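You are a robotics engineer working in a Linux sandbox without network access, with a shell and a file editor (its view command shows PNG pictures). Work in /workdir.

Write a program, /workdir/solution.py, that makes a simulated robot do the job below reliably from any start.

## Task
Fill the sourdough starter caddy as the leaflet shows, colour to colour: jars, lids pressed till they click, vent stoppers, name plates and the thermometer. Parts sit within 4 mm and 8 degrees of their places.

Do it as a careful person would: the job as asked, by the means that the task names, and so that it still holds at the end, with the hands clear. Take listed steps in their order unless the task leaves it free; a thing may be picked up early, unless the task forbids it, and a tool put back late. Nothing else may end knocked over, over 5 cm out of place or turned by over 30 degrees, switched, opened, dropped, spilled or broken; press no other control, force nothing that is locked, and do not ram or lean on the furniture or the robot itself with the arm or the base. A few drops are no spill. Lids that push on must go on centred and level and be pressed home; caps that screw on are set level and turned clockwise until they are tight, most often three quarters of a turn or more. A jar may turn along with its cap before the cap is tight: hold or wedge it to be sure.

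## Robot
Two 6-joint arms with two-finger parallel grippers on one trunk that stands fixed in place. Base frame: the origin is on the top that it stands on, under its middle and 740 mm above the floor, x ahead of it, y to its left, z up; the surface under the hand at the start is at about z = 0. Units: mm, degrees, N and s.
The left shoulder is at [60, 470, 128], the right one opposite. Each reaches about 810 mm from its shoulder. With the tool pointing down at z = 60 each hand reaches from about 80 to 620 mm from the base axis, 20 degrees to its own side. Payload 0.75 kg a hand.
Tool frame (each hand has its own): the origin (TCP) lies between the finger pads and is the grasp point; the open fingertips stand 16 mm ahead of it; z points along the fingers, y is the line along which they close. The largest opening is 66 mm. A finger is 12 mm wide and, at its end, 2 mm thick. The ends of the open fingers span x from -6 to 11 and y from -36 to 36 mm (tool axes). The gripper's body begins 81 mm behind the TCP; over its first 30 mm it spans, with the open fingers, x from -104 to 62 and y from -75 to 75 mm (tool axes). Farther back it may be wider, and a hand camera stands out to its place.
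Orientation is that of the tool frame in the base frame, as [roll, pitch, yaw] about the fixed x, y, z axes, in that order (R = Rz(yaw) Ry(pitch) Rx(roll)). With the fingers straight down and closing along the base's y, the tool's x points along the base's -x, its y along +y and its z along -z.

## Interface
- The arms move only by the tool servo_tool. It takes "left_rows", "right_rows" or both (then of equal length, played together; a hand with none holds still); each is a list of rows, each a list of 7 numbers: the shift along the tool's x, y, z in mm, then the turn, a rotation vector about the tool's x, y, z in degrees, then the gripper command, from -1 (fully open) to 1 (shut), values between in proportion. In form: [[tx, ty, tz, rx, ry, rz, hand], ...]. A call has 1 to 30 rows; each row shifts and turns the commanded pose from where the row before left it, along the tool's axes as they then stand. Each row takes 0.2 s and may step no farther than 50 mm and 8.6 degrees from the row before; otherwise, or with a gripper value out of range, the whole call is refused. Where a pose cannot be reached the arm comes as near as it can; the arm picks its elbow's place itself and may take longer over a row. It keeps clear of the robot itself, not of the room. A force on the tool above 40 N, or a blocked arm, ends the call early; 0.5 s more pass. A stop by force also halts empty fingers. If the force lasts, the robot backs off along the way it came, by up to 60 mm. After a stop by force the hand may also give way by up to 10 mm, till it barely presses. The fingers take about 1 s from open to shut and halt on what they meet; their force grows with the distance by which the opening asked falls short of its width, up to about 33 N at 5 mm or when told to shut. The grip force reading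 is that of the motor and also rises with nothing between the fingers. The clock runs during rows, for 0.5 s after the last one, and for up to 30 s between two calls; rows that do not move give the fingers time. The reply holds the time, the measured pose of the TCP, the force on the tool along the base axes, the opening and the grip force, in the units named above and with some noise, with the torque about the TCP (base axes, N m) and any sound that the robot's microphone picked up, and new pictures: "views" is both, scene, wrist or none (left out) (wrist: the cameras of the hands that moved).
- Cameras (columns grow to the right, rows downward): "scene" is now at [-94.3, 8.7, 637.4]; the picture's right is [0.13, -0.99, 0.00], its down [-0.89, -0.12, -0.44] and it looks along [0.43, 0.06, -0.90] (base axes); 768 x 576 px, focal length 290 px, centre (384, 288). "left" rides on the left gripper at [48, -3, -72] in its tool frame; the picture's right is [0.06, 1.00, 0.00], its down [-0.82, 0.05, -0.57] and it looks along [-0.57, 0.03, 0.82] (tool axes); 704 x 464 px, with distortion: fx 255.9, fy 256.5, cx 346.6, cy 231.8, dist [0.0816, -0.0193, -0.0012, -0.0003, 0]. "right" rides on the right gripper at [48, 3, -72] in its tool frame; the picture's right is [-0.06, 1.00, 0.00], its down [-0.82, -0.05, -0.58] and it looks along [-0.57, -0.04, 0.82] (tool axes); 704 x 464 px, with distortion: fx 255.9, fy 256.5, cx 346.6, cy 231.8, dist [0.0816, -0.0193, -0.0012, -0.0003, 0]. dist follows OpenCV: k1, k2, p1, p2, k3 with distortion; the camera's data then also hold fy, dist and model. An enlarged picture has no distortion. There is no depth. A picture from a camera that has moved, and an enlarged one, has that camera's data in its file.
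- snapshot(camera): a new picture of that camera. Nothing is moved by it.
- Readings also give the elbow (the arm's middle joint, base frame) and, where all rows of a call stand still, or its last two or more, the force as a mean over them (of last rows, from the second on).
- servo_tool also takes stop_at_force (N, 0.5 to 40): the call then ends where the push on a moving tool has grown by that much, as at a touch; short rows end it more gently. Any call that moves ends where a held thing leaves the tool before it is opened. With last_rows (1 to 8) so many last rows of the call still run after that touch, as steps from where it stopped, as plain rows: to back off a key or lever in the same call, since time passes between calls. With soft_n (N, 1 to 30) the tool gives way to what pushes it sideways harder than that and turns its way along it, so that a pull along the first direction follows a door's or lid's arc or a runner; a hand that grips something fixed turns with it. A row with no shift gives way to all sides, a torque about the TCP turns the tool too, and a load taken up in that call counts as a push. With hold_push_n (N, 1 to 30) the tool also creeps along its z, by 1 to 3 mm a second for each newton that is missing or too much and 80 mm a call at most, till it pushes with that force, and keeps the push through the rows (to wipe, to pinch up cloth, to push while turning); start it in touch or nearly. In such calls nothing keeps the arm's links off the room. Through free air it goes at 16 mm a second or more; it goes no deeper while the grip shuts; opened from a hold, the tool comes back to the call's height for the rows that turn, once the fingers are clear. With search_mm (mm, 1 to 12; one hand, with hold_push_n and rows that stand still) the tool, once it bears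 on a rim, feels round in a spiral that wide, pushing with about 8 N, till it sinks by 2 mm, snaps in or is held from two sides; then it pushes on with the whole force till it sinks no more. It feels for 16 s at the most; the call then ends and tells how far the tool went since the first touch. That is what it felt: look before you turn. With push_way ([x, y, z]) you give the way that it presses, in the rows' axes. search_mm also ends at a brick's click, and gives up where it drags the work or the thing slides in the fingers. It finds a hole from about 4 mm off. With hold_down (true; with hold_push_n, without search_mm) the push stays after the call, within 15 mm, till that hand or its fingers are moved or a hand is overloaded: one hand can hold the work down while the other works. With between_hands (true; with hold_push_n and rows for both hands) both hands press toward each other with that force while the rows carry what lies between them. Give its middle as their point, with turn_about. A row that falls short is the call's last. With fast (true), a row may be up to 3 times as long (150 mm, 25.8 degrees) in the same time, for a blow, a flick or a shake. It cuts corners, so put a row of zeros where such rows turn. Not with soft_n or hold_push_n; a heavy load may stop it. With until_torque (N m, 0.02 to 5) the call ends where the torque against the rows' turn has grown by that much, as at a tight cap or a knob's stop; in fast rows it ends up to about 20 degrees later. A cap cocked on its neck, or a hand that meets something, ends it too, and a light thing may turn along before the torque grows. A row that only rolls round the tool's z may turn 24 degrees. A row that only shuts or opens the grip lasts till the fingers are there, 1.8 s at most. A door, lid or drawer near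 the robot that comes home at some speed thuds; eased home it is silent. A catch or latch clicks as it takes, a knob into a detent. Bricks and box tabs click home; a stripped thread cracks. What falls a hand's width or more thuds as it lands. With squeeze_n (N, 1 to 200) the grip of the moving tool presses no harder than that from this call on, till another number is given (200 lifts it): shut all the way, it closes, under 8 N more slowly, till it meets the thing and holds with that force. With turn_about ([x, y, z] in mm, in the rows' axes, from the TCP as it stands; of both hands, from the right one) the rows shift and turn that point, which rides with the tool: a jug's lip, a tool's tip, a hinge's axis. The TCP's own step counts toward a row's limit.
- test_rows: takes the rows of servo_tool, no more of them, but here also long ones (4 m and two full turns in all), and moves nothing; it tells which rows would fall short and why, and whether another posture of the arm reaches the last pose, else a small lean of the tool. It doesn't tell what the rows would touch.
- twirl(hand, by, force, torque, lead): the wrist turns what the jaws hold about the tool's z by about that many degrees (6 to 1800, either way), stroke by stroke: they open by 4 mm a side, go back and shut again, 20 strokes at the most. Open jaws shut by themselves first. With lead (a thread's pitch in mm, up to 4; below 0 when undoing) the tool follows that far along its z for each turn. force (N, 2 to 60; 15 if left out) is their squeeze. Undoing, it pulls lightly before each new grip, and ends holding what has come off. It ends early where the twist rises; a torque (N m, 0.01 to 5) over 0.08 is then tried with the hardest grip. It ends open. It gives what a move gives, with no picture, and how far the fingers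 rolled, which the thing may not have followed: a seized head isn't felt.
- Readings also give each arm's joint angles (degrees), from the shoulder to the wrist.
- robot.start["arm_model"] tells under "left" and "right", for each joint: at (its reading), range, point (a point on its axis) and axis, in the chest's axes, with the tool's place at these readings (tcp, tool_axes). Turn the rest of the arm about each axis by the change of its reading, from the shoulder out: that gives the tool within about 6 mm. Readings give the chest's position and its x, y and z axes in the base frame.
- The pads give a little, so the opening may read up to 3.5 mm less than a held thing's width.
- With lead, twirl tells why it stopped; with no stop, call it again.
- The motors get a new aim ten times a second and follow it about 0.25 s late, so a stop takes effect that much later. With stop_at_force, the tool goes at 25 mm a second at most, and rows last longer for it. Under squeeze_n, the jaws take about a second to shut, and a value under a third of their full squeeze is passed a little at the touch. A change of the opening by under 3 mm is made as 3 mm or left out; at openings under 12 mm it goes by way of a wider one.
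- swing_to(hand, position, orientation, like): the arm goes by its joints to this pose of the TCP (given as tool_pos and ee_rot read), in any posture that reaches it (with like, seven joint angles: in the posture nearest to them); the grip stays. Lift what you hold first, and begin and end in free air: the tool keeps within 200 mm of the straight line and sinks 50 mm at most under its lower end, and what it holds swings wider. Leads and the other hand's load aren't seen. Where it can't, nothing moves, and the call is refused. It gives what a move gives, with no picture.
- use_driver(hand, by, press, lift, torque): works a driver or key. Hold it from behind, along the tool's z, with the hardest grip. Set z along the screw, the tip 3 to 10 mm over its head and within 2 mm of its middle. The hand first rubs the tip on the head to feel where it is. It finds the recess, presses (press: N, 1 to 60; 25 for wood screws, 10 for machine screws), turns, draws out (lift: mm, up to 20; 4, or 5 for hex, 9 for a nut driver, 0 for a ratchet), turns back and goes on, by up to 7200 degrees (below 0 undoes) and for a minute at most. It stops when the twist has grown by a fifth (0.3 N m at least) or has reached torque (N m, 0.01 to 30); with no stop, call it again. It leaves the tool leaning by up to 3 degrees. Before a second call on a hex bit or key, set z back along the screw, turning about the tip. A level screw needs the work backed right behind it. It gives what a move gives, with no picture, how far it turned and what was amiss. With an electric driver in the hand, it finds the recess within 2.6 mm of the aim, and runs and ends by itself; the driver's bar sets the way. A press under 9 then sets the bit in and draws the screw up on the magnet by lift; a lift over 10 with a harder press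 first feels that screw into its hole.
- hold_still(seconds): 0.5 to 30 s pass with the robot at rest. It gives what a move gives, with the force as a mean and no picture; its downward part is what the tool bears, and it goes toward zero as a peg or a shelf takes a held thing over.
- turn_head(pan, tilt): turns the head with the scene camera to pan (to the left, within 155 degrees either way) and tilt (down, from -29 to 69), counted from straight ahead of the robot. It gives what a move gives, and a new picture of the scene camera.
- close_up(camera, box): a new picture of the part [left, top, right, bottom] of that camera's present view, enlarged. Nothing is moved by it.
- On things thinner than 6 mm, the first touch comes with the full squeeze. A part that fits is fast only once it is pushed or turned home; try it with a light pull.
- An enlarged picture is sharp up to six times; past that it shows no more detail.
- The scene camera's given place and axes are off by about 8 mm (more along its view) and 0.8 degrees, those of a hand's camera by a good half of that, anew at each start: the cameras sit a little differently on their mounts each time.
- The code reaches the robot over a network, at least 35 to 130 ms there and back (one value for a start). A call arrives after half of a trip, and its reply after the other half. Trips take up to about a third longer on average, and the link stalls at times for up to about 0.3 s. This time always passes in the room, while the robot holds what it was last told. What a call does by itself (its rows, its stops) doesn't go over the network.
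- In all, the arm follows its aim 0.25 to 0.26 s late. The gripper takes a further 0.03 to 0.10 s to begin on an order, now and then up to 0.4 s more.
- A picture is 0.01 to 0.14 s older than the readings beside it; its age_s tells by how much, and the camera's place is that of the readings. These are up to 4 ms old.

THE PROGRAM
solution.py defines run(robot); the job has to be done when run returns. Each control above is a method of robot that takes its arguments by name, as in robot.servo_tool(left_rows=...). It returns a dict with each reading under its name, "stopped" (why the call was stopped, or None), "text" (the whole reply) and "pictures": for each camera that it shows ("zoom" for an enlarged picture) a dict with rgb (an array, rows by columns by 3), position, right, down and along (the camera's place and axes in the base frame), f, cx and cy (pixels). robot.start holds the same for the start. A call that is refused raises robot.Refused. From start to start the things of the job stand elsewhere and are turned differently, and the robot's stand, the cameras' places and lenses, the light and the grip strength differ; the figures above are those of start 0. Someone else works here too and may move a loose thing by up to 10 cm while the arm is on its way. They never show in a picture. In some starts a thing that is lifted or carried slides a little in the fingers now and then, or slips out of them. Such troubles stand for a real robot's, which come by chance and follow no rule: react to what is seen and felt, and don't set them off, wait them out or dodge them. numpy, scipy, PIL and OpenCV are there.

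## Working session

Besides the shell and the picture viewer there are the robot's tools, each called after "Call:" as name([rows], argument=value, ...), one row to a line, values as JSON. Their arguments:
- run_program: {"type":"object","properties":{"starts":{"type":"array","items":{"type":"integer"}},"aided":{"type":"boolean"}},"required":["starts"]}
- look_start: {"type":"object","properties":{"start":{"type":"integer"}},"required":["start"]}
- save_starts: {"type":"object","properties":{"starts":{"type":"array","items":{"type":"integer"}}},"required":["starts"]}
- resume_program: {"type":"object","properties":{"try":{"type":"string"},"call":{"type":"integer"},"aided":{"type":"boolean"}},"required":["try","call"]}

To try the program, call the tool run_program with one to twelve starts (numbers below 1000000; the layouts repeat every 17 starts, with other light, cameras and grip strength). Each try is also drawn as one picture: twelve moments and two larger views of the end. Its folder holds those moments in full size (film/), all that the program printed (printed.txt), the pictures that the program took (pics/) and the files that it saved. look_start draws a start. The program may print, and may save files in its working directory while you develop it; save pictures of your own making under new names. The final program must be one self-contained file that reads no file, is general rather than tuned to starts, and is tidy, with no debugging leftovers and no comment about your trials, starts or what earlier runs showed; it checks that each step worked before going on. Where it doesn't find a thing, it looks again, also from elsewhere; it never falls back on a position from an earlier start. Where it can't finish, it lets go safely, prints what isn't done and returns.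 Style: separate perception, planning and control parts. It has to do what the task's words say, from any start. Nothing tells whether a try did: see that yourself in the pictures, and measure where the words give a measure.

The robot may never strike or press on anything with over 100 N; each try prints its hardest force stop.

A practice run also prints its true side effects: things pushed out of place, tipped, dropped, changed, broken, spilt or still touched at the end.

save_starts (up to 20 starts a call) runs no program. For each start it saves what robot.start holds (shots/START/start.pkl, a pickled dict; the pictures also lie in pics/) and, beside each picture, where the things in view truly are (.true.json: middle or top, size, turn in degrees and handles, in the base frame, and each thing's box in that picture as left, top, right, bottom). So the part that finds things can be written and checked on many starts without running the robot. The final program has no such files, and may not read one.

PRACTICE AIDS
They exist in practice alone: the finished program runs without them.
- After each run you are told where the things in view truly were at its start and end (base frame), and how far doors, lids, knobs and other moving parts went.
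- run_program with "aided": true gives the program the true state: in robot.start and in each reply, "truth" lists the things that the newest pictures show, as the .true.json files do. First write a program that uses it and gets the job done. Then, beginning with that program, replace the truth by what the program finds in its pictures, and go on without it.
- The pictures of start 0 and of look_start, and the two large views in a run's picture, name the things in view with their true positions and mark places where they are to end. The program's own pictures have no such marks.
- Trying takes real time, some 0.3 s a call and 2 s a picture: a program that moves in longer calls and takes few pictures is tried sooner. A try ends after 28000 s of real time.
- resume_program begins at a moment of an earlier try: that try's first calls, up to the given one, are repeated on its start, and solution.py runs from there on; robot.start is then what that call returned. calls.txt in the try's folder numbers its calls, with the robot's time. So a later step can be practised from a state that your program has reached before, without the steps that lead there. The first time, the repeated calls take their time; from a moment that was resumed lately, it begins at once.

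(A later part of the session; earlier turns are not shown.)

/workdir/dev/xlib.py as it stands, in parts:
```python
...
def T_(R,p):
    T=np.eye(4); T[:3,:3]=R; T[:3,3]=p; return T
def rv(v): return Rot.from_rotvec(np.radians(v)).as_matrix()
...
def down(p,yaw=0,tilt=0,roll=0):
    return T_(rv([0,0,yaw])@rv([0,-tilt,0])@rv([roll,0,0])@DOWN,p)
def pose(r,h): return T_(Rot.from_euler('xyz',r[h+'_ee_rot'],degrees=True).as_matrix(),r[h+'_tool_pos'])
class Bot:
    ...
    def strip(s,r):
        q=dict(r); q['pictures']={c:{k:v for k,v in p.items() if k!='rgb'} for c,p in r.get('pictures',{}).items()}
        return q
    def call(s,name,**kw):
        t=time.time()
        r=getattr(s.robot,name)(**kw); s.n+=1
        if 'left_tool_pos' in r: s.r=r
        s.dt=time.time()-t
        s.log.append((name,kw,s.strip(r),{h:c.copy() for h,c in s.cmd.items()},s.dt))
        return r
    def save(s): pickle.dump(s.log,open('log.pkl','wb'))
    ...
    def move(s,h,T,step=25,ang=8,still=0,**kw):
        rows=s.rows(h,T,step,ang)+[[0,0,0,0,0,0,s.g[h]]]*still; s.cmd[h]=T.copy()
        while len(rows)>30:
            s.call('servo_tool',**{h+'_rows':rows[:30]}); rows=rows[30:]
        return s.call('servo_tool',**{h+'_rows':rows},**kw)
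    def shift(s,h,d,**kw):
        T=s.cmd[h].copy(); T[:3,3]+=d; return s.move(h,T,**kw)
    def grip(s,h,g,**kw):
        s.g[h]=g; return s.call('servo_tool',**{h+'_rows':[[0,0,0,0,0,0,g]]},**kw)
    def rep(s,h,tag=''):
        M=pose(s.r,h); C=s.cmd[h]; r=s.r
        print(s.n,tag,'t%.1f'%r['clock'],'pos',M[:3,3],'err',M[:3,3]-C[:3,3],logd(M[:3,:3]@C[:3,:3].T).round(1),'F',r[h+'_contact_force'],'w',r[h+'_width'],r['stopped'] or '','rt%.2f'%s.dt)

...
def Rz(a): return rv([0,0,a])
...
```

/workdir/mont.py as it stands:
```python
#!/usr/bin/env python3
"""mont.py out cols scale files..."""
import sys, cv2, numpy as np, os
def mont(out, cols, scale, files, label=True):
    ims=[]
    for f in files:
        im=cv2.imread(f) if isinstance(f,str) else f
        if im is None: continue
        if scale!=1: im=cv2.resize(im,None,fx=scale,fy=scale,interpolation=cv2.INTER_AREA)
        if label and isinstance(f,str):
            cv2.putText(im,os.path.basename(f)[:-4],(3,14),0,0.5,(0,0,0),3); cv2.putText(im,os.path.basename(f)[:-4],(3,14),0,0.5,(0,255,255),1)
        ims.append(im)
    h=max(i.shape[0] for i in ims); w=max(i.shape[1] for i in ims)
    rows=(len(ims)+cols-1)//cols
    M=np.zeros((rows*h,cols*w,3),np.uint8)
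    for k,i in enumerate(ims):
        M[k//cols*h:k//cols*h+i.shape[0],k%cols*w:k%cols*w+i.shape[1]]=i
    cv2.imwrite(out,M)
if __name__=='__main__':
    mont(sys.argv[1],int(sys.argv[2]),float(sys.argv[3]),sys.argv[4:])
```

```bash
cd /workdir && cat > solution.py <<'EOF'
import sys; sys.path.insert(0,'/workdir/dev')
from xlib import *
def proj(p, X):
    d=np.array(X,float)-p['position']
    z=d@p['along']
    return np.array([p['cx']+p['f']*(d@p['right'])/z, p['cy']+p['f']*(d@p['down'])/z])
def run(robot):
    t0=time.time()
    b=Bot(robot)
    cad=np.array([t for t in robot.start['truth'] if 'caddy' in t['name']][0]['centre'])
    park={'left':down([330,480,280]),'right':down([330,-480,280])}
    for h in park: b.move(h,park[h],step=40)
    p=b.call('snapshot',camera='scene')['pictures']['scene']
    c=proj(p,cad); w=200
    b.call('close_up',camera='scene', box=[int(c[0]-w/2),int(c[1]-w*3/8),int(c[0]+w/2),int(c[1]+w*3/8)])
    for h,s in (('left',1),('right',-1)):
        for (x,y,z,yaw,tilt,roll) in [(0,300,250,0,0,0),(0,300,250,-90,0,0),(-100,220,200,-90,0,0),(120,220,200,-90,0,0),(0,120,200,-90,0,0),(0,120,130,-90,0,0),(0,120,130,-45,0,0),(0,120,130,0,0,0),(0,120,130,60,0,0),(0,40,130,0,0,0),(0,-40,130,0,0,0),(0,-40,130,-90,0,0),(0,-40,130,-150,0,0),(0,0,220,-60,0,0),(0,0,150,-60,25,0),(0,-120,150,-60,45,0),(0,60,150,-60,0,25),(0,60,150,-60,0,-25),(0,200,150,-60,-25,0),(0,120,130,0,0,0)]:
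            b.move(h,down([cad[0]+x,cad[1]+s*y,z],s*yaw,tilt,s*roll),step=40,still=1,views='wrist'); b.rep(h)
        b.move(h,park[h],step=40)
    b.save()
    print('real',time.time()-t0, t0)
EOF
```

```text
(no output)
```

Call:
run_program(starts=[8,25,42,15], aided=true)

```text
start 8: the program ran to its end; ended at 93 s after 46 calls; force stops 0; side effects: none; picture: runs/005_start8/film.png
truly, at the start (base frame, mm): starter caddy middle [287.0, -6.0, 32.0], turned -88.0 degrees; rye starter jar middle [492.0, 257.0, 39.0], turned -86.0 degrees; vent stopper middle [180.0, -57.0, 13.0], turned -122.0 degrees; rye name plate middle [180.0, 255.0, 28.0], turned -90.0 degrees; wheat starter jar middle [414.0, 88.0, 39.0], turned 0.0 degrees; vent stopper middle [475.0, -253.0, 13.0], turned -126.0 degrees; wheat name plate middle [235.0, 355.0, 28.0], turned -90.0 degrees; spelt starter jar middle [1.0, 224.0, 39.0], turned 52.0 degrees; vent stopper middle [470.0, -216.0, 13.0], turned 7.0 degrees; spelt name plate middle [180.0, 355.0, 28.0], turned -90.0 degrees; barley starter jar middle [432.0, 494.0, 26.0], turned -179.0 degrees; vent stopper middle [283.0, -524.0, 13.0], turned 40.0 degrees; barley name plate middle [235.0, 255.0, 28.0], turned -90.0 degrees; dial thermometer middle [466.0, -336.0, 15.0], turned 15.0 degrees; red jar lid middle [360.0, -486.0, 16.0], turned -26.0 degrees; yellow jar lid middle [69.0, -97.0, 9.0], turned -147.0 degrees
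truly, at the end (base frame, mm): starter caddy middle [287.0, -6.0, 32.0], turned -88.0 degrees; rye starter jar middle [492.0, 257.0, 39.0], turned -86.0 degrees; vent stopper middle [180.0, -57.0, 13.0], turned -122.0 degrees; rye name plate middle [180.0, 255.0, 28.0], turned -90.0 degrees; wheat starter jar middle [414.0, 88.0, 39.0], turned 0.0 degrees; vent stopper middle [475.0, -253.0, 13.0], turned -126.0 degrees; wheat name plate middle [235.0, 355.0, 28.0], turned -90.0 degrees; spelt starter jar middle [1.0, 224.0, 39.0], turned 52.0 degrees; vent stopper middle [470.0, -216.0, 13.0], turned 7.0 degrees; spelt name plate middle [180.0, 355.0, 28.0], turned -90.0 degrees; barley starter jar middle [432.0, 494.0, 26.0], turned -179.0 degrees; vent stopper middle [283.0, -524.0, 13.0], turned 40.0 degrees; barley name plate middle [235.0, 255.0, 28.0], turned -90.0 degrees; dial thermometer middle [466.0, -336.0, 15.0], turned 15.0 degrees; red jar lid middle [360.0, -486.0, 16.0], turned -26.0 degrees; yellow jar lid middle [69.0, -97.0, 9.0], turned -147.0 degrees
s [287.8  51.8 150.7] err [ 0.8 -2.2  0.7] [-0.1 -0.3  0.2] F [1.4, -4.3, 2.8] w 66.0  rt2.66
23  t44.0 pos [289.5 191.6 141.8] err [ 2.5 -2.4 -8.2] [0.2 0.8 0.1] F [6.6, -9.9, -0.1] w 66.0  rt2.40
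24  t46.6 pos [289.1 113.3 122.2] err [ 2.1 -0.7 -7.8] [1.  0.7 0.2] F [7.7, -10.4, 0.9] w 66.0  rt3.30
26  t50.9 pos [ 283.6 -307.7  253.2] err [-3.4 -1.7  3.2] [0.5 0.  0.2] F [-3.8, -4.1, -2.9] w 66.0  rt3.27
27  t54.1 pos [ 285.8 -307.6  253.1] err [-1.2 -1.6  3.1] [ 0.8 -0.2 -0. ] F [-1.1, 0.2, -0.9] w 66.0  rt4.00
28  t55.7 pos [ 187.5 -227.   204.5] err [ 0.5 -1.   4.5] [ 0.4 -0.4 -0. ] F [1.1, 1.9, 2.6] w 66.0  rt2.44
29  t57.6 pos [ 404.7 -227.1  202. ] err [-2.3 -1.1  2. ] [ 0.4 -0.2 -0. ] F [-8.2, -5.6, -3.5] w 66.0  rt2.91
30  t59.2 pos [ 288.6 -127.3  194.3] err [ 1.6 -1.3 -5.7] [-0.9  0.6 -0. ] F [0.9, 2.7, -1.1] w 66.0  rt2.47
31  t60.4 pos [ 288.5 -127.2  139.3] err [ 1.5 -1.2  9.3] [ 0.6 -0.5 -0. ] F [0.9, 1.2, 2.8] w 66.0  rt2.02
32  t62.4 pos [ 288.3 -126.7  135.8] err [ 1.3 -0.7  5.8] [ 0.4 -0.4  0.2] F [-2.3, -4.1, -0.7] w 66.0  rt2.57
33  t64.4 pos [ 287.7 -126.1  135.1] err [ 0.7 -0.1  5.1] [ 0.4 -0.5  0.4] F [-2.1, -2.5, 0.5] w 66.0  rt2.82
34  t66.8 pos [ 287.9 -125.9  134.7] err [0.9 0.1 4.7] [ 0.4 -0.5  0.2] F [-0.7, -0.6, 1.1] w 66.0  rt3.16
35  t69.2 pos [287.5 -47.5 133.2] err [ 0.5 -1.5  3.2] [ 0.2 -0.4 -0.3] F [-4.1, -9.4, -3.6] w 66.0  rt2.96
36  t70.3 pos [287.5  34.1 132.1] err [0.5 0.1 2.1] [ 0.1 -0.4  0.1] F [-5.5, -14.3, -3.9] w 66.0  rt2.23
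37  t73.5 pos [287.5  34.3 131.3] err [0.5 0.3 1.3] [-0.  -0.3  0. ] F [-4.8, -10.0, -3.1] w 66.0  rt3.41
38  t75.9 pos [287.5  34.3 131.1] err [0.5 0.3 1.1] [-0.1 -0.3 -0.3] F [-0.2, -1.8, 0.7] w 66.0  rt3.18
39  t79.2 pos [286.8  -2.6 205.8] err [ -0.2   3.4 -14.2] [-1.7  0.4  0.4] F [3.2, 6.3, 0.4] w 66.0  rt3.30
40  t80.7 pos [288.2  -6.1 140.3] err [ 1.2 -0.1 -9.7] [-1.6  0.3 -0. ] F [5.3, 10.0, 1.3] w 66.0  rt3.30
41  t82.1 pos [286.8 111.  152.2] err [-0.2 -3.   2.2] [-0.3 -0.3 -0.3] F [-2.4, -10.3, -0.4] w 66.0  rt2.11
42  t84.3 pos [286.2 -64.1 139.4] err [ -0.8   1.9 -10.6] [-1.   0.3  0.2] F [2.8, 6.8, -2.1] w 66.0  rt2.87
43  t86.5 pos [288.  -65.9 155.2] err [1.  0.1 5.2] [ 0.5 -0.9 -0.1] F [-1.9, -3.2, -0.5] w 66.0  rt3.16
44  t88.2 pos [ 288.8 -203.5  144.7] err [ 1.8  2.5 -5.3] [0.  0.4 0. ] F [6.4, 7.2, -1.0] w 66.0  rt2.25
45  t90.8 pos [ 289.2 -125.7  123.2] err [ 2.2  0.3 -6.8] [-0.8  0.4  0. ] F [6.5, 8.5, 1.3] w 66.0  rt2.79
real 125.90614223480225 1798104645.79881

start 25: the program ran to its end; ended at 97 s after 46 calls; force stops 0; side effects: none; picture: runs/005_start25/film.png
truly, at the start (base frame, mm): starter caddy middle [287.0, -6.0, 32.0], turned -88.0 degrees; rye starter jar middle [492.0, 257.0, 39.0], turned -86.0 degrees; vent stopper middle [180.0, -57.0, 13.0], turned -122.0 degrees; rye name plate middle [180.0, 255.0, 28.0], turned -90.0 degrees; wheat starter jar middle [414.0, 88.0, 39.0], turned 0.0 degrees; vent stopper middle [475.0, -253.0, 13.0], turned -126.0 degrees; wheat name plate middle [235.0, 355.0, 28.0], turned -90.0 degrees; spelt starter jar middle [1.0, 224.0, 39.0], turned 52.0 degrees; vent stopper middle [470.0, -216.0, 13.0], turned 7.0 degrees; spelt name plate middle [180.0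, 355.0, 28.0], turned -90.0 degrees; barley starter jar middle [432.0, 494.0, 26.0], turned -179.0 degrees; vent stopper middle [283.0, -524.0, 13.0], turned 40.0 degrees; barley name plate middle [235.0, 255.0, 28.0], turned -90.0 degrees; dial thermometer middle [466.0, -336.0, 15.0], turned 15.0 degrees; red jar lid middle [360.0, -486.0, 16.0], turned -26.0 degrees; yellow jar lid middle [69.0, -97.0, 9.0], turned -147.0 degrees
truly, at the end (base frame, mm): starter caddy middle [287.0, -6.0, 32.0], turned -88.0 degrees; rye starter jar middle [492.0, 257.0, 39.0], turned -86.0 degrees; vent stopper middle [180.0, -57.0, 13.0], turned -122.0 degrees; rye name plate middle [180.0, 255.0, 28.0], turned -90.0 degrees; wheat starter jar middle [414.0, 88.0, 39.0], turned 0.0 degrees; vent stopper middle [475.0, -253.0, 13.0], turned -126.0 degrees; wheat name plate middle [235.0, 355.0, 28.0], turned -90.0 degrees; spelt starter jar middle [1.0, 224.0, 39.0], turned 52.0 degrees; vent stopper middle [470.0, -216.0, 13.0], turned 7.0 degrees; spelt name plate middle [180.0, 355.0, 28.0], turned -90.0 degrees; barley starter jar middle [432.0, 494.0, 26.0], turned -179.0 degrees; vent stopper middle [283.0, -524.0, 13.0], turned 40.0 degrees; barley name plate middle [235.0, 255.0, 28.0], turned -90.0 degrees; dial thermometer middle [466.0, -336.0, 15.0], turned 15.0 degrees; red jar lid middle [360.0, -486.0, 16.0], turned -26.0 degrees; yellow jar lid middle [69.0, -97.0, 9.0], turned -147.0 degrees
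 pos [288.1  52.6 150.5] err [ 1.1 -1.4  0.5] [-0.1 -0.4  0. ] F [4.3, -5.4, 2.5] w 66.1  rt2.86
23  t45.9 pos [289.5 192.1 142.3] err [ 2.5 -1.9 -7.7] [0.4 0.5 0.1] F [7.3, -9.2, -0.5] w 66.1  rt2.70
24  t48.6 pos [288.2 113.3 122.1] err [ 1.2 -0.7 -7.9] [ 0.9  0.9 -0. ] F [6.1, -8.4, 0.4] w 66.1  rt3.77
26  t53.0 pos [ 284.3 -309.   252. ] err [-2.7 -3.   2. ] [ 0.9  0.1 -0.1] F [-2.4, -2.2, -0.2] w 66.1  rt3.44
27  t56.3 pos [ 285.6 -307.6  251.1] err [-1.4 -1.6  1.1] [ 0.8 -0.  -0.3] F [-3.5, -1.4, -2.1] w 66.1  rt3.69
28  t57.9 pos [ 187.3 -226.7  203.3] err [ 0.3 -0.7  3.3] [ 0.7 -0.1  0.1] F [2.9, 1.3, 3.1] w 66.1  rt2.29
29  t60.0 pos [ 405.  -226.5  201.5] err [-2.  -0.5  1.5] [0.6 0.1 0.1] F [-7.6, -4.5, -3.8] w 66.1  rt2.76
30  t61.6 pos [ 288.6 -126.6  193. ] err [ 1.6 -0.6 -7. ] [-0.7  0.9  0.1] F [2.7, 2.5, -0.3] w 66.1  rt2.31
31  t62.9 pos [ 288.5 -125.7  137.5] err [1.5 0.3 7.5] [ 0.8 -0.1 -0. ] F [1.2, 0.3, 2.3] w 66.1  rt2.47
32  t64.9 pos [ 288.6 -126.   135.2] err [1.6 0.  5.2] [ 0.8 -0.2  0.1] F [1.1, 0.4, 2.2] w 66.1  rt2.96
33  t66.9 pos [ 288.3 -126.1  134.8] err [ 1.3 -0.1  4.8] [ 0.7 -0.2  0.2] F [-0.9, -1.0, 1.5] w 66.1  rt2.59
34  t69.4 pos [ 288.2 -126.3  133.8] err [ 1.2 -0.3  3.8] [ 0.5 -0.1  0.3] F [-1.4, -2.8, -0.4] w 66.1  rt3.52
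35  t71.8 pos [288.  -47.6 132.6] err [ 1.  -1.6  2.6] [ 0.1 -0.  -0.3] F [-5.9, -9.3, -2.3] w 66.1  rt2.55
36  t73.2 pos [288.   33.8 132.9] err [ 1.  -0.2  2.9] [0.1 0.  0. ] F [-7.0, -13.4, -3.5] w 66.1  rt2.06
37  t76.4 pos [288.   34.3 131.8] err [1.  0.3 1.8] [ 0.2  0.1 -0.3] F [0.4, 3.5, 1.6] w 66.1  rt3.31
38  t78.8 pos [288.3  34.2 132.2] err [1.3 0.2 2.2] [ 0.1 -0.1 -0.2] F [1.2, 2.1, 1.5] w 66.1  rt3.34
39  t82.1 pos [287.4  -3.3 205.9] err [  0.4   2.7 -14.1] [-1.6  0.7  0.1] F [2.0, 5.8, 0.5] w 66.1  rt3.40
40  t83.7 pos [288.2  -6.1 138.9] err [  1.2  -0.1 -11.1] [-1.5  0.9 -0.2] F [5.3, 9.2, 0.5] w 66.1  rt2.70
41  t85.2 pos [287.1 110.  151.6] err [ 0.1 -4.   1.6] [-0.6 -0.1 -0.3] F [-3.1, -9.9, -0.1] w 66.1  rt2.32
42  t87.5 pos [286.6 -64.1 138.8] err [ -0.4   1.9 -11.2] [-0.7  0.5  0.1] F [3.0, 7.7, -0.8] w 66.1  rt3.10
43  t89.8 pos [287.8 -65.7 154.5] err [0.8 0.3 4.5] [ 0.5 -1.  -0. ] F [-2.0, -2.1, 0.3] w 66.1  rt2.86
44  t91.6 pos [ 289.  -202.7  143. ] err [ 2.   3.3 -7. ] [-0.2  0.6 -0. ] F [6.3, 6.5, -1.1] w 66.1  rt2.51
45  t94.2 pos [ 288.4 -125.3  122.5] err [ 1.4  0.7 -7.5] [-0.8  0.8  0.1] F [4.5, 5.2, 0.4] w 66.1  rt3.35
real 127.06379508972168 1798104644.4921355

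start 42: the program ran to its end; ended at 95 s after 46 calls; force stops 0; side effects: none; picture: runs/005_start42/film.png
truly, at the start (base frame, mm): starter caddy middle [287.0, -6.0, 32.0], turned -88.0 degrees; rye starter jar middle [492.0, 257.0, 39.0], turned -86.0 degrees; vent stopper middle [180.0, -57.0, 13.0], turned -122.0 degrees; rye name plate middle [180.0, 255.0, 28.0], turned -90.0 degrees; wheat starter jar middle [414.0, 88.0, 39.0], turned 0.0 degrees; vent stopper middle [475.0, -253.0, 13.0], turned -126.0 degrees; wheat name plate middle [235.0, 355.0, 28.0], turned -90.0 degrees; spelt starter jar middle [1.0, 224.0, 39.0], turned 52.0 degrees; vent stopper middle [470.0, -216.0, 13.0], turned 7.0 degrees; spelt name plate middle [180.0, 355.0, 28.0], turned -90.0 degrees; barley starter jar middle [432.0, 494.0, 26.0], turned -179.0 degrees; vent stopper middle [283.0, -524.0, 13.0], turned 40.0 degrees; barley name plate middle [235.0, 255.0, 28.0], turned -90.0 degrees; dial thermometer middle [466.0, -336.0, 15.0], turned 15.0 degrees; red jar lid middle [360.0, -486.0, 16.0], turned -26.0 degrees; yellow jar lid middle [69.0, -97.0, 9.0], turned -147.0 degrees
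truly, at the end (base frame, mm): starter caddy middle [287.0, -6.0, 32.0], turned -88.0 degrees; rye starter jar middle [492.0, 257.0, 39.0], turned -86.0 degrees; vent stopper middle [180.0, -57.0, 13.0], turned -122.0 degrees; rye name plate middle [180.0, 255.0, 28.0], turned -90.0 degrees; wheat starter jar middle [414.0, 88.0, 39.0], turned 0.0 degrees; vent stopper middle [475.0, -253.0, 13.0], turned -126.0 degrees; wheat name plate middle [235.0, 355.0, 28.0], turned -90.0 degrees; spelt starter jar middle [1.0, 224.0, 39.0], turned 52.0 degrees; vent stopper middle [470.0, -216.0, 13.0], turned 7.0 degrees; spelt name plate middle [180.0, 355.0, 28.0], turned -90.0 degrees; barley starter jar middle [432.0, 494.0, 26.0], turned -179.0 degrees; vent stopper middle [283.0, -524.0, 13.0], turned 40.0 degrees; barley name plate middle [235.0, 255.0, 28.0], turned -90.0 degrees; dial thermometer middle [466.0, -336.0, 15.0], turned 15.0 degrees; red jar lid middle [360.0, -486.0, 16.0], turned -26.0 degrees; yellow jar lid middle [69.0, -97.0, 9.0], turned -147.0 degrees
88.   52.5 149.5] err [ 1.  -1.5 -0.5] [ 0.2 -0.3  0.3] F [0.0, -1.2, -0.3] w 66.1  rt2.47
23  t45.0 pos [289.2 191.6 142.6] err [ 2.2 -2.4 -7.4] [ 0.4  0.5 -0.2] F [7.2, -9.1, 0.5] w 66.1  rt2.45
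24  t47.6 pos [288.2 113.5 121. ] err [ 1.2 -0.5 -9. ] [ 1.   0.5 -0.1] F [6.7, -8.5, 0.1] w 66.1  rt3.51
26  t52.0 pos [ 284.1 -308.4  251.2] err [-2.9 -2.4  1.2] [0.6 0.1 0.1] F [-4.9, -3.3, -3.2] w 66.1  rt3.05
27  t55.2 pos [ 285.  -307.5  251.4] err [-2.  -1.5  1.4] [ 0.6 -0.  -0.4] F [-0.4, -0.9, 0.2] w 66.1  rt4.40
28  t56.9 pos [ 185.9 -225.7  205. ] err [-1.1  0.3  5. ] [ 0.8 -0.6 -0.2] F [1.3, 1.2, 3.4] w 66.1  rt2.30
29  t58.9 pos [ 405.8 -226.9  202.1] err [-1.2 -0.9  2.1] [ 0.6 -0.3 -0.2] F [-7.9, -4.7, -4.1] w 66.1  rt2.73
30  t60.5 pos [ 287.8 -125.9  193.9] err [ 0.8  0.1 -6.1] [-0.6  0.4 -0.2] F [4.1, 4.8, 1.3] w 66.1  rt2.49
31  t61.7 pos [ 288.  -125.7  137.1] err [1.  0.3 7.1] [ 0.7 -0.4 -0.2] F [1.9, 0.9, 3.1] w 66.1  rt2.38
32  t63.7 pos [ 287.7 -125.7  136.1] err [0.7 0.3 6.1] [ 0.7 -0.4  0.3] F [-0.2, 0.1, 2.5] w 66.1  rt2.85
33  t65.8 pos [ 287.5 -125.4  135.1] err [0.5 0.6 5.1] [ 0.6 -0.3  0.3] F [1.1, -0.1, 2.5] w 66.1  rt3.04
34  t68.3 pos [ 287.4 -126.3  133.8] err [ 0.4 -0.3  3.8] [ 0.3 -0.3 -0.1] F [-3.7, -4.9, -1.2] w 66.1  rt3.50
35  t70.7 pos [287.6 -47.2 133.6] err [ 0.6 -1.2  3.6] [ 0.1 -0.2 -0.4] F [-3.9, -9.6, -2.9] w 66.1  rt2.89
36  t71.9 pos [287.5  33.3 134. ] err [ 0.5 -0.7  4. ] [ 0.  -0.2  0.1] F [-6.1, -15.0, -4.5] w 66.1  rt1.98
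37  t75.1 pos [287.8  34.  131.8] err [0.8 0.  1.8] [-0.  -0.2 -0.2] F [2.0, 4.0, 3.2] w 66.1  rt3.66
38  t77.5 pos [287.7  34.  131.5] err [0.7 0.  1.5] [-0.  -0.1 -0. ] F [-0.2, -2.7, -0.5] w 66.1  rt3.41
39  t80.8 pos [286.9  -3.7 207.7] err [ -0.1   2.3 -12.3] [-1.7  0.3  0.2] F [-1.9, -2.8, -5.2] w 66.1  rt3.36
40  t82.4 pos [288.6  -5.7 138.2] err [  1.6   0.3 -11.8] [-1.7  0.5 -0.1] F [4.7, 9.6, 0.4] w 66.1  rt3.00
41  t83.8 pos [287.6 111.  151.8] err [ 0.6 -3.   1.8] [-0.6 -0.2 -0.2] F [-3.8, -9.4, -0.5] w 66.1  rt2.59
42  t86.0 pos [286.  -62.8 139.9] err [ -1.    3.2 -10.1] [-0.7  0.   0.2] F [3.8, 10.3, -0.6] w 66.1  rt2.68
43  t88.2 pos [287.9 -64.7 156. ] err [0.9 1.3 6. ] [ 0.8 -1.   0.1] F [-0.4, 0.4, 2.4] w 66.1  rt3.15
44  t90.0 pos [ 290.2 -204.3  143.3] err [ 3.2  1.7 -6.7] [-0.3  0.6 -0.1] F [6.1, 6.9, -1.2] w 66.1  rt2.39
45  t92.7 pos [ 288.  -125.7  122.8] err [ 1.   0.3 -7.2] [-0.7  0.8 -0.2] F [5.4, 7.9, 0.4] w 66.1  rt3.38
real 126.47851419448853 1798104646.0156226

start 15: the program ran to its end; ended at 94 s after 46 calls; force stops 0; side effects: none; picture: runs/005_start15/film.png
truly, at the start (base frame, mm): starter caddy middle [263.0, -7.0, 32.0], turned -83.0 degrees; rye starter jar middle [338.0, 453.0, 49.0], turned 25.0 degrees; vent stopper middle [494.0, -347.0, 13.0], turned 155.0 degrees; rye name plate middle [240.0, 271.0, 28.0], turned -87.0 degrees; wheat starter jar middle [104.0, 308.0, 39.0], turned 66.0 degrees; vent stopper middle [392.0, -42.0, 13.0], turned -41.0 degrees; wheat name plate middle [289.0, 374.0, 28.0], turned -87.0 degrees; spelt starter jar middle [499.0, 390.0, 49.0], turned 136.0 degrees; vent stopper middle [386.0, -485.0, 13.0], turned 79.0 degrees; spelt name plate middle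 [234.0, 370.0, 28.0], turned -87.0 degrees; barley starter jar middle [111.0, 170.0, 39.0], turned -21.0 degrees; vent stopper middle [467.0, -278.0, 13.0], turned 49.0 degrees; barley name plate middle [295.0, 274.0, 28.0], turned -87.0 degrees; dial thermometer middle [281.0, -299.0, 20.0], turned 5.0 degrees; red jar lid middle [313.0, -550.0, 9.0], turned -74.0 degrees; yellow jar lid middle [163.0, -295.0, 19.0], turned -63.0 degrees
truly, at the end (base frame, mm): starter caddy middle [263.0, -7.0, 32.0], turned -83.0 degrees; rye starter jar middle [338.0, 453.0, 49.0], turned 25.0 degrees; vent stopper middle [494.0, -347.0, 13.0], turned 155.0 degrees; rye name plate middle [240.0, 271.0, 28.0], turned -87.0 degrees; wheat starter jar middle [104.0, 308.0, 39.0], turned 66.0 degrees; vent stopper middle [392.0, -42.0, 13.0], turned -41.0 degrees; wheat name plate middle [289.0, 374.0, 28.0], turned -87.0 degrees; spelt starter jar middle [499.0, 390.0, 49.0], turned 136.0 degrees; vent stopper middle [386.0, -485.0, 13.0], turned 79.0 degrees; spelt name plate middle [234.0, 370.0, 28.0], turned -87.0 degrees; barley starter jar middle [111.0, 170.0, 39.0], turned -21.0 degrees; vent stopper middle [467.0, -278.0, 13.0], turned 49.0 degrees; barley name plate middle [295.0, 274.0, 28.0], turned -87.0 degrees; dial thermometer middle [281.0, -299.0, 20.0], turned 5.0 degrees; red jar lid middle [313.0, -550.0, 9.0], turned -74.0 degrees; yellow jar lid middle [163.0, -295.0, 19.0], turned -63.0 degrees
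7.6] err [ 1.5 -2.1 -2.4] [ 0.4 -0.6  0.3] F [4.6, -7.5, 1.5] w 66.0  rt3.06
23  t44.3 pos [266.  190.2 142.9] err [ 3.  -2.8 -7.1] [ 0.1  0.4 -0.1] F [7.2, -9.3, -0.6] w 66.0  rt2.66
24  t46.9 pos [264.4 112.1 122.5] err [ 1.4 -0.9 -7.5] [ 0.7  0.5 -0.1] F [5.5, -9.6, 0.6] w 66.0  rt3.20
26  t51.5 pos [ 260.7 -310.1  255.3] err [-2.3 -3.1  5.3] [ 0.6 -0.7 -0.1] F [1.8, -0.9, 3.1] w 66.0  rt3.21
27  t54.7 pos [ 262.2 -308.3  252.5] err [-0.8 -1.3  2.5] [ 0.4 -0.5 -0.3] F [0.8, 1.5, 1.1] w 66.0  rt3.49
28  t56.3 pos [ 162.1 -230.6  208.5] err [-0.9 -3.6  8.5] [ 0.9 -0.8 -0.2] F [1.2, 0.2, 5.0] w 66.0  rt2.18
29  t58.3 pos [ 380.3 -226.3  201.4] err [-2.7  0.7  1.4] [ 0.2 -0.3 -0.2] F [-9.3, -5.6, -4.1] w 66.0  rt3.14
30  t59.9 pos [ 263.3 -126.7  194.3] err [ 0.3  0.3 -5.7] [-0.7  0.1 -0.2] F [-2.5, -5.6, -4.6] w 66.0  rt2.35
31  t61.1 pos [ 263.6 -126.7  137.9] err [0.6 0.3 7.9] [ 0.7 -0.7 -0.2] F [0.2, 1.3, 4.5] w 66.0  rt2.10
32  t63.0 pos [ 263.7 -126.7  135. ] err [0.7 0.3 5. ] [ 0.3 -0.6  0.3] F [-1.6, -1.4, 1.4] w 66.0  rt2.50
33  t65.0 pos [ 264.6 -125.9  133.7] err [1.6 1.1 3.7] [ 0.4 -0.6  0.3] F [1.1, -0.2, 2.1] w 66.0  rt2.62
34  t67.4 pos [ 263.9 -127.3  132.8] err [ 0.9 -0.3  2.8] [ 0.  -0.4  0. ] F [2.0, 4.5, 3.1] w 66.0  rt3.17
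35  t69.8 pos [263.7 -49.3 134.5] err [ 0.7 -2.3  4.5] [-0.1 -0.5 -0.5] F [-5.4, -11.7, -3.2] w 66.0  rt2.64
36  t71.0 pos [265.2  32.2 133.4] err [ 2.2 -0.8  3.4] [-0.3 -0.5 -0. ] F [-6.9, -17.3, -4.8] w 66.0  rt1.83
37  t74.2 pos [264.8  32.  130.6] err [ 1.8 -1.   0.6] [-0.4 -0.4 -0.6] F [-1.4, -6.6, -0.2] w 66.0  rt3.64
38  t76.6 pos [264.9  32.4 131. ] err [ 1.9 -0.6  1. ] [-0.4 -0.5 -0.2] F [-6.6, -17.5, -3.9] w 66.0  rt2.96
39  t79.8 pos [262.9  -2.9 202.2] err [ -0.1   4.1 -17.8] [-2.2  0.4  0.4] F [-1.1, -3.1, -5.7] w 66.0  rt3.45
40  t81.4 pos [265.3  -5.5 137.3] err [  2.3   1.5 -12.7] [-1.7  0.2  0.1] F [4.7, 11.4, 1.3] w 66.0  rt3.08
41  t82.8 pos [263.2 108.7 151.1] err [ 0.2 -4.3  1.1] [-0.9 -0.2 -0. ] F [-3.3, -11.4, -0.9] w 66.0  rt1.98
42  t84.9 pos [261.8 -62.4 138.3] err [ -1.2   4.6 -11.7] [-1.   0.2  0.1] F [2.9, 9.1, -1.1] w 66.0  rt2.70
43  t87.1 pos [264.6 -64.7 147.3] err [ 1.6  2.3 -2.7] [-0.4 -0.6 -0.1] F [2.9, 5.1, 1.1] w 66.0  rt2.67
44  t88.9 pos [ 268.5 -203.4  141.4] err [ 5.5  3.6 -8.6] [-0.4  0.5  0.1] F [7.4, 9.8, 0.5] w 66.0  rt2.29
45  t91.5 pos [ 265.2 -127.3  120.6] err [ 2.2 -0.3 -9.4] [-1.2  0.4 -0.1] F [7.3, 8.8, 1.3] w 66.0  rt3.68
real 126.84560656547546 1798104645.8290656
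```

```bash
cd /workdir && cat > dev/xvis.py <<'EOF'
import numpy as np, cv2, json, glob, sys
sys.path.insert(0,'/workdir')
from mont import mont
from xlib import *
class Pic:
    def __init__(s,f):
        s.file=f; j=json.load(open(f[:-4]+'.json')); s.j=j; s.bgr=cv2.imread(f)
        R=np.array([j['right'],j['down'],j['along']]).T; u,_,v=np.linalg.svd(R)
        s.T=T_(u@v,j['position']); s.f=np.array([j['f'],j.get('fy',j['f'])]); s.c=np.array([j['cx'],j['cy']]); s.dist=np.array(j.get('dist',[0]*5),float)
    def proj(s,X,T=None):
        T=s.T if T is None else T
        P=(np.asarray(X,float)-T[:3,3])@T[:3,:3]; x=P[...,0]/P[...,2]; y=P[...,1]/P[...,2]
        k1,k2,p1,p2,k3=s.dist; r2=np.minimum(x*x+y*y,3.5); g=1+k1*r2+k2*r2*r2+k3*r2**3
        return np.stack([x*g+2*p1*x*y+p2*(r2+2*x*x),y*g+p1*(r2+2*y*y)+2*p2*x*y],-1)*s.f+s.c
    def ray(s,uv,T=None):
        T=s.T if T is None else T
        K=np.array([[s.f[0],0,s.c[0]],[0,s.f[1],s.c[1]],[0,0,1]])
        n=cv2.undistortPoints(np.array(uv,float).reshape(-1,1,2),K,s.dist).reshape(-1,2)
        return np.c_[n,np.ones(len(n))]@T[:3,:3].T
    def onz(s,uv,z,T=None):
        T=s.T if T is None else T
        d=s.ray(uv,T); return T[:3,3]+d*((z-T[2,3])/d[:,2:])
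def circ(c,r,n=48):
    a=np.arange(n+1)*2*np.pi/n; return np.array(c)+np.c_[r*np.cos(a),r*np.sin(a),0*a]
def rect(c,a,b,n=10):
    P=np.array([[-a,-b,0],[a,-b,0],[a,b,0],[-a,b,0],[-a,-b,0]])+np.array(c)
    return np.vstack([np.linspace(P[i],P[i+1],n) for i in range(4)])
def tr(T,X): return np.asarray(X)@T[:3,:3].T+T[:3,3]
def draw(im,uv,col=(0,255,255),k=1):
    cv2.polylines(im,[np.round(np.clip((uv+0.5)*k-0.5,-3000,3000)*16).astype(np.int32)],False,col,1,cv2.LINE_AA,4)
EOF
cd dev && python3 -c "
from xvis import *
C=T_(Rz(-88),[287,-6,0])
cur=[circ([x,10,34],30) for x in (-120,-40,40,120)]+[rect([0,0,20],163,67)]+[circ([0,57,64],7)]
ims=[]
for f in sorted(glob.glob('../runs/005_start8/pics/*left.png'))[1:][::2][:9]:
    p=Pic(f); im=p.bgr.copy()
    for c in cur: draw(im,p.proj(tr(C,c)))
    ims.append(im)
mont('../v/a.png',3,0.75,ims)
"
```

```text
(no output)
```

View /workdir/v/a.png

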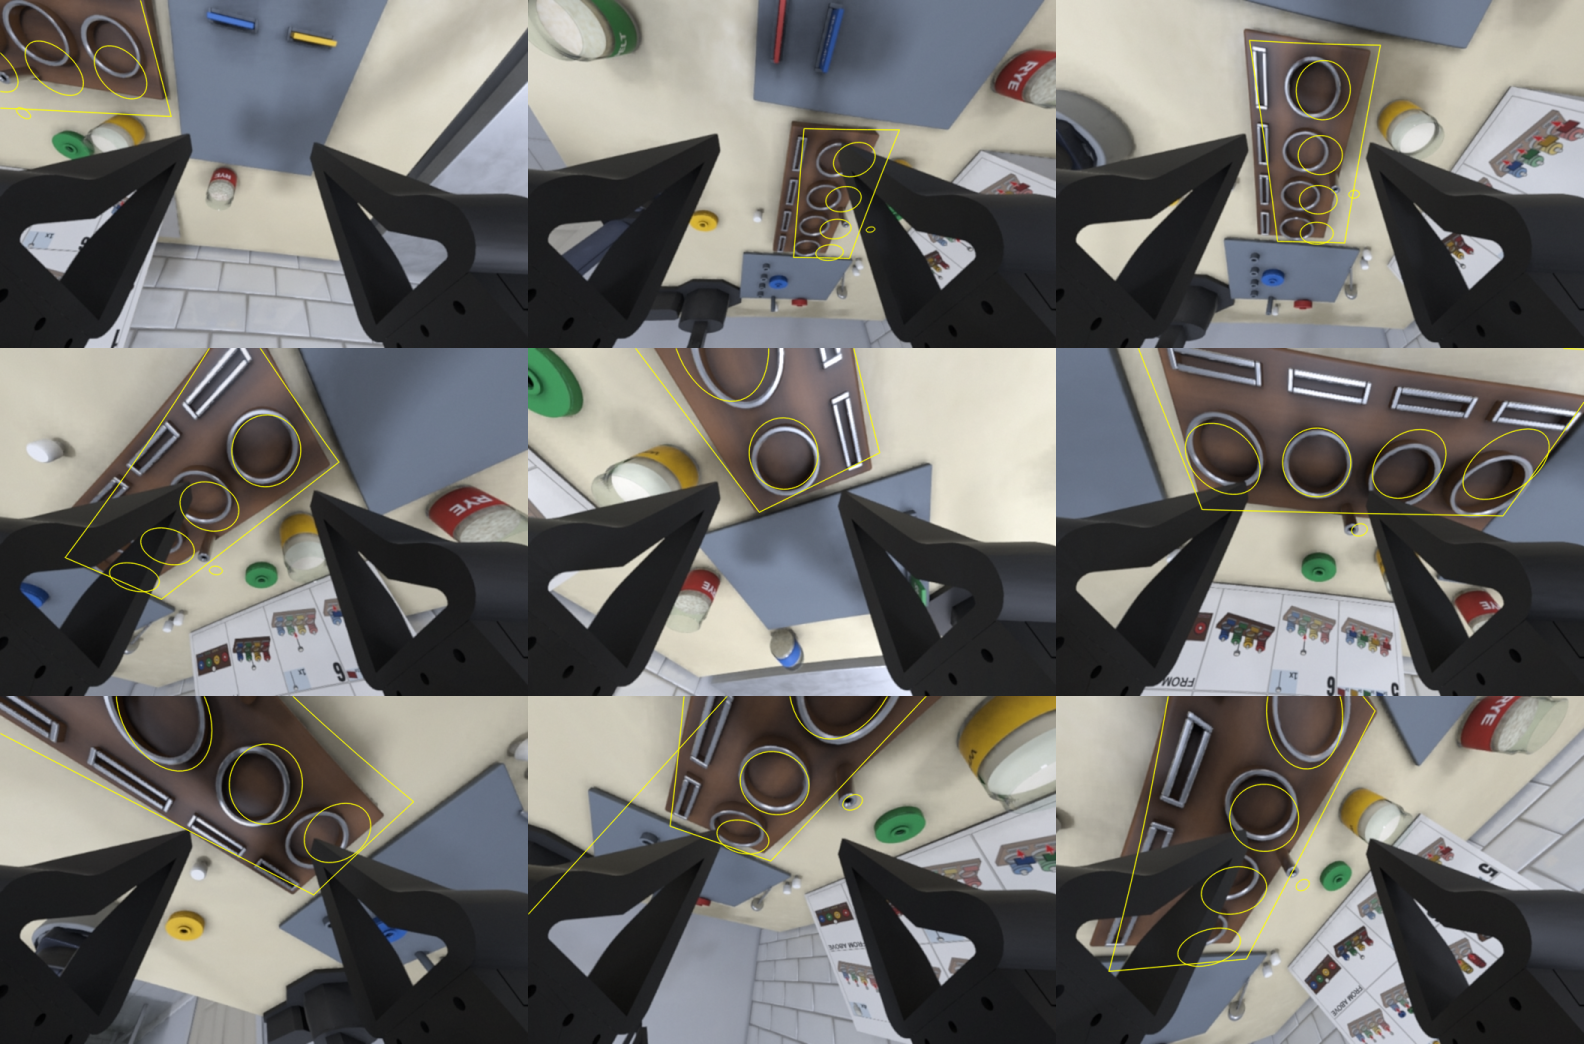

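```bash
cd /workdir && cat >> dev/xlib.py <<'EOF'
def pproj(p, X):
    d=np.array(X,float)-p['position']
    z=d@p['along']
    return np.array([p['cx']+p['f']*(d@p['right'])/z, p['cy']+p['f']*(d@p['down'])/z])
def camT(p):
    R=np.array([p['right'],p['down'],p['along']]).T; u,_,v=np.linalg.svd(R); return T_(u@v,p['position'])
def zoom(b,cam,c,w):
    a=0.75 if cam=='scene' else 464/704
    return b.call('close_up',camera=cam, box=[int(c[0]-w/2),int(c[1]-w*a/2),int(c[0]+w/2),int(c[1]+w*a/2)])
def quiet():
    import sys
    sys.stdout=open('log.txt','w',buffering=1)
EOF
cat > solution.py <<'EOF'
import sys; sys.path.insert(0,'/workdir/dev')
from xlib import *
def run(robot):
    quiet()
    b=Bot(robot); st=robot.start; sp=st['pictures']['scene']
    X={h:np.linalg.inv(pose(st,h))@camT(st['pictures'][h]) for h in ('left','right')}
    park={'left':down([330,480,280]),'right':down([330,-480,280])}
    for h in park: b.move(h,park[h],step=40)
    def view(h,P,yaw,tilt,d,w):
        # camera at distance d from P, seen along the tool's z turned 15 deg toward the fingers
        T=down([0,0,0],yaw,tilt); ray=T[:3,:3]@np.array([-np.sin(np.radians(15)),0,np.cos(np.radians(15))])
        T[:3,3]=np.array(P)-d*ray-T[:3,:3]@X[h][:3,3]
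        b.move(h,T,step=40,still=1,views='wrist'); b.rep(h)
        c=pproj(b.r['pictures'][h],P); print(b.r['truth'])
        zoom(b,h,c,w)
    h='right'
    view(h,[139,-202,9],70,-15,150,160)
    view(h,[150,-82,10],10,-15,200,260)
    view(h,[205,-394,9],170,-15,200,160) if 0 else None
    view(h,[330,126,30],60,55,330,300)
    view(h,[480,94,9],60,50,300,140)
    # show the hand to the scene camera
    P=np.array([230,-60,300.]); ray=P-sp['position']; ray/=np.linalg.norm(ray)
    zt=np.array([0,1,0.]); zt-=ray*(zt@ray); zt/=np.linalg.norm(zt)
    T=T_(np.array([ray,np.cross(zt,ray),zt]).T,P)
    b.move(h,T,step=40,still=1); b.rep(h); zoom(b,'scene',pproj(sp,P-zt*80),220)
    b.grip(h,0.5); zoom(b,'scene',pproj(sp,P-zt*30),110)
    b.move(h,T@T_(rv([0,0,90]),[0,0,0]),step=40,still=1); b.rep(h); zoom(b,'scene',pproj(sp,P-zt*80),220);zoom(b,'scene',pproj(sp,P-zt*30),110)
    b.grip(h,-1)
    b.move(h,down([260,-394,150],90),step=40)
    b.move(h,down([205,-394,60],90),step=40,views='wrist'); b.rep(h)
    for i in range(2):
        b.shift(h,np.r_[(np.array([205,-394])-b.r[h+'_tool_pos'][:2]),0]); b.rep(h)
    b.shift(h,[0,0,-30],views='wrist'); b.rep(h)
    for i in range(6):
        b.shift(h,[0,0,-4]); b.rep(h)
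        if b.r[h+'_tool_pos'][2]<18: break
    b.grip(h,1,views='wrist'); b.rep(h)
    b.shift(h,[0,0,120],views='wrist'); b.rep(h)
    b.move(h,down([260,-300,200],90),step=40)
    b.move(h,down([260,-30,250],90,90),step=40,views='wrist'); b.rep(h)
    view('left',[260,-20,250],-90,75,170,200)
    view('left',[260,-20,250],-90,35,170,200)
    zoom(b,'scene',pproj(sp,[260,-20,250]),100)
    b.move(h,down([260,-300,200],90),step=40)
    h='left'
    view(h,[330,166,30],-84,-15,230,300)
    view(h,[330,246,30],-84,-15,200,300)
    b.move(h,down([330,480,250]),step=40)
    view(h,[246,689,26],10,-15,230,200)
    b.save()
EOF
```

```text
(no output)
```

Call:
run_program(starts=[12], aided=true)

```text
start 12: the program ran to its end; ended at 59 s after 46 calls; force stops 0; side effects: none; picture: runs/006_start12/film.png
truly, at the start (base frame, mm): starter caddy middle [330.0, 126.0, 32.0], turned -84.0 degrees; rye starter jar middle [422.0, 584.0, 49.0], turned -19.0 degrees; vent stopper middle [319.0, -199.0, 23.0], turned 159.0 degrees; rye name plate middle [195.0, 453.0, 28.0], turned -103.0 degrees; wheat starter jar middle [564.0, 454.0, 39.0], turned 122.0 degrees; vent stopper middle [401.0, -199.0, 23.0], turned 164.0 degrees; wheat name plate middle [271.0, 539.0, 28.0], turned -103.0 degrees; spelt starter jar middle [70.0, 195.0, 39.0], turned 116.0 degrees; vent stopper middle [208.0, -251.0, 23.0], turned -9.0 degrees; spelt name plate middle [217.0, 551.0, 28.0], turned -103.0 degrees; barley starter jar middle [246.0, 689.0, 26.0], turned 175.0 degrees; vent stopper middle [139.0, -202.0, 9.0], turned -105.0 degrees; barley name plate middle [249.0, 441.0, 28.0], turned -103.0 degrees; dial thermometer middle [150.0, -82.0, 10.0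], turned 31.0 degrees; red jar lid middle [205.0, -394.0, 9.0], turned -13.0 degrees; yellow jar lid middle [480.0, 94.0, 9.0], turned 109.0 degrees
truly, at the end (base frame, mm): starter caddy middle [330.0, 126.0, 32.0], turned -84.0 degrees; rye starter jar middle [422.0, 584.0, 49.0], turned -19.0 degrees; vent stopper middle [319.0, -199.0, 23.0], turned 159.0 degrees; rye name plate middle [195.0, 453.0, 28.0], turned -103.0 degrees; wheat starter jar middle [564.0, 454.0, 39.0], turned 122.0 degrees; vent stopper middle [401.0, -199.0, 23.0], turned 164.0 degrees; wheat name plate middle [271.0, 539.0, 28.0], turned -103.0 degrees; spelt starter jar middle [70.0, 195.0, 39.0], turned 116.0 degrees; vent stopper middle [208.0, -251.0, 23.0], turned -9.0 degrees; spelt name plate middle [217.0, 551.0, 28.0], turned -103.0 degrees; barley starter jar middle [246.0, 689.0, 26.0], turned 175.0 degrees; vent stopper middle [139.0, -202.0, 9.0], turned -105.0 degrees; barley name plate middle [249.0, 441.0, 28.0], turned -103.0 degrees; dial thermometer middle [150.0, -82.0, 10.0], turned 31.0 degrees; red jar lid middle [205.0, -394.0, 9.0], turned -13.0 degrees; yellow jar lid middle [480.0, 94.0, 9.0], turned 109.0 degrees
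```

```bash
cd /workdir; R=$(ls -d runs/* | tail -1); cut -c1-200 $R/log.txt | grep -v name; ls $R/pics/*.png | xargs -n1 basename | tr '\n' ' '; Z=($R/pics/*zoom.png); ./mont.py v/a.png 2 1 ${Z[@]:0:4}; ./mont.py v/b.png 2 1 ${Z[@]:4:4}; ./mont.py v/c.png 2 1 ${Z[@]:8:6}
```

```text
3  t5.4 pos [ 152.7 -181.1   76.8] err [ 2.35 -3.16 -0.85] [-0.8 -0.7 -0.3] F [-2.0, -6.7, -0.2] w 66.0  rt3.41
5  t7.9 pos [177.3 -81.3 124. ] err [ 0.79 -1.5  -4.65] [-0.5 -0.8  0.7] F [-3.1, -8.5, -3.1] w 66.0  rt2.78
7  t11.4 pos [220.3 -69.5 129.5] err [  0.49   0.22 -10.44] [-1.4 -0.3 -0.1] F [0.7, 8.8, -1.8] w 66.0  rt4.69
9  t13.0 pos [287.9 -74.1 128.6] err [-100.72   -4.96    3.18] [ 2.2 -2.3  0. ] F [-4.1, -5.9, 2.8] w 66.0  rt2.07
11  t14.4 pos [282.5 -71.  129. ] err [  52.5  -11.  -171. ] [-16.2  44.9 -37.3] F [3.2, 3.9, -1.4] w 66.0  rt1.44
15  t19.2 pos [282.3 -71.7 129.2] err [  52.3  -11.7 -170.8] [-16.7  44.7 -37.2] F [1.3, 3.3, -0.2] w 16.8  rt3.08
20  t22.9 pos [300.3 -31.  129.7] err [ 95.3 363.   69.7] [  56.1   32.  -104.9] F [-3.7, -6.3, 2.1] w 66.0  rt2.20
21  t26.2 pos [ 62.3 136.7 178.4] err [-47.4 893.7 118.4] [  55.8   31.7 -104.6] F [1.9, -10.7, -0.5] w 66.0  rt2.64
22  t27.0 pos [ 62.2 136.9 178.5] err [-190.2 1424.6  118.5] [  55.9   31.6 -104.7] F [2.4, -10.1, -1.6] w 66.0  rt1.78
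23  t28.0 pos [ 71.6 156.6 158.9] err [-180.8 1444.3  128.9] [  55.7   31.2 -104.8] F [0.2, -9.6, -0.7] w 66.0  rt2.05
24  t28.8 pos [ 72.9 160.3 157. ] err [-179.5 1448.   131. ] [  55.8   31.2 -104.6] F [1.2, -12.1, -0.1] w 66.0  rt0.72
25  t29.6 pos [ 74.4 163.5 155. ] err [-178.  1451.2  133. ] [  55.8   31.2 -104.6] F [0.6, -11.1, -0.9] w 66.0  rt0.77
26  t30.4 pos [ 76.1 165.8 152.7] err [-176.3 1453.5  134.7] [  55.8   31.2 -104.6] F [1.0, -11.0, -1.3] w 66.0  rt0.77
27  t31.2 pos [ 77.9 168.2 149.4] err [-174.5 1455.9  135.4] [  55.7   31.2 -104.7] F [0.6, -11.6, -0.5] w 66.0  rt0.76
28  t32.0 pos [ 79.3 171.  147.7] err [-173.1 1458.7  137.7] [  55.8   31.1 -104.8] F [-0.4, -10.8, -1.0] w 66.0  rt1.28
29  t32.8 pos [ 81.  174.6 146.1] err [-171.4 1462.3  140.1] [  55.8   31.3 -104.7] F [0.6, -10.5, 0.0] w 66.0  rt0.69
30  t34.4 pos [ 81.2 175.5 146. ] err [-171.2 1463.2  140. ] [  55.9   31.2 -104.7] F [0.5, -8.3, -0.1] w 0.0  rt2.47
31  t35.6 pos [ 59.6 133.7 163.6] err [-192.8 1421.4   37.6] [  55.1   29.9 -104.5] F [-1.7, 12.9, -0.6] w 0.0  rt2.06
33  t42.0 pos [ 791.1 -302.6  249.8] err [ 531.1 -272.6   -0.2] [ 21.9  69.4 -78.6] F [-8.5, -2.6, -1.1] w 0.0  rt3.17
34  t45.6 pos [262.4  71.7 272.8] err [-0.27  3.39 -4.31] [ 0.6 -0.3  0.4] F [-4.6, 5.0, -0.4] w 66.0  rt3.11
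36  t47.7 pos [263.7  30.5 324.4] err [ 1.03  0.28 -3.13] [ 0.4 -0.5  0.1] F [-4.3, 7.1, -6.4] w 66.0  rt2.63
40  t52.2 pos [334.9 137.7 179. ] err [-0.59 -1.62  0.69] [-0.  -0.7 -0.2] F [-1.6, 3.1, 0.2] w 66.0  rt2.46
42  t53.7 pos [336.5 216.7 138.4] err [ 1.01 -2.62 -9.91] [ 1.3  0.8 -0.1] F [7.6, -8.0, 1.7] w 66.0  rt1.90
45  t58.9 pos [270.  689.3 170.8] err [-2.23 -7.04 -3.51] [-1.1 -0.2  0.2] F [-5.8, -5.7, -1.9] w 66.0  rt2.49
000_left.png 000_right.png 000_scene.png 003_right.png 005_zoom.png 006_right.png 007_zoom.png 008_right.png 010_zoom.png 011_right.png 012_zoom.png 014_zoom.png 016_zoom.png 019_zoom.png 020_zoom.png 023_right.png 027_right.png 035_right.png 036_right.png 039_right.png 040_left.png 042_zoom.png 043_left.png 044_zoom.png 045_zoom.png 047_left.png 049_zoom.png 050_left.png 051_zoom.png 053_left.png 055_zoom.png 
```

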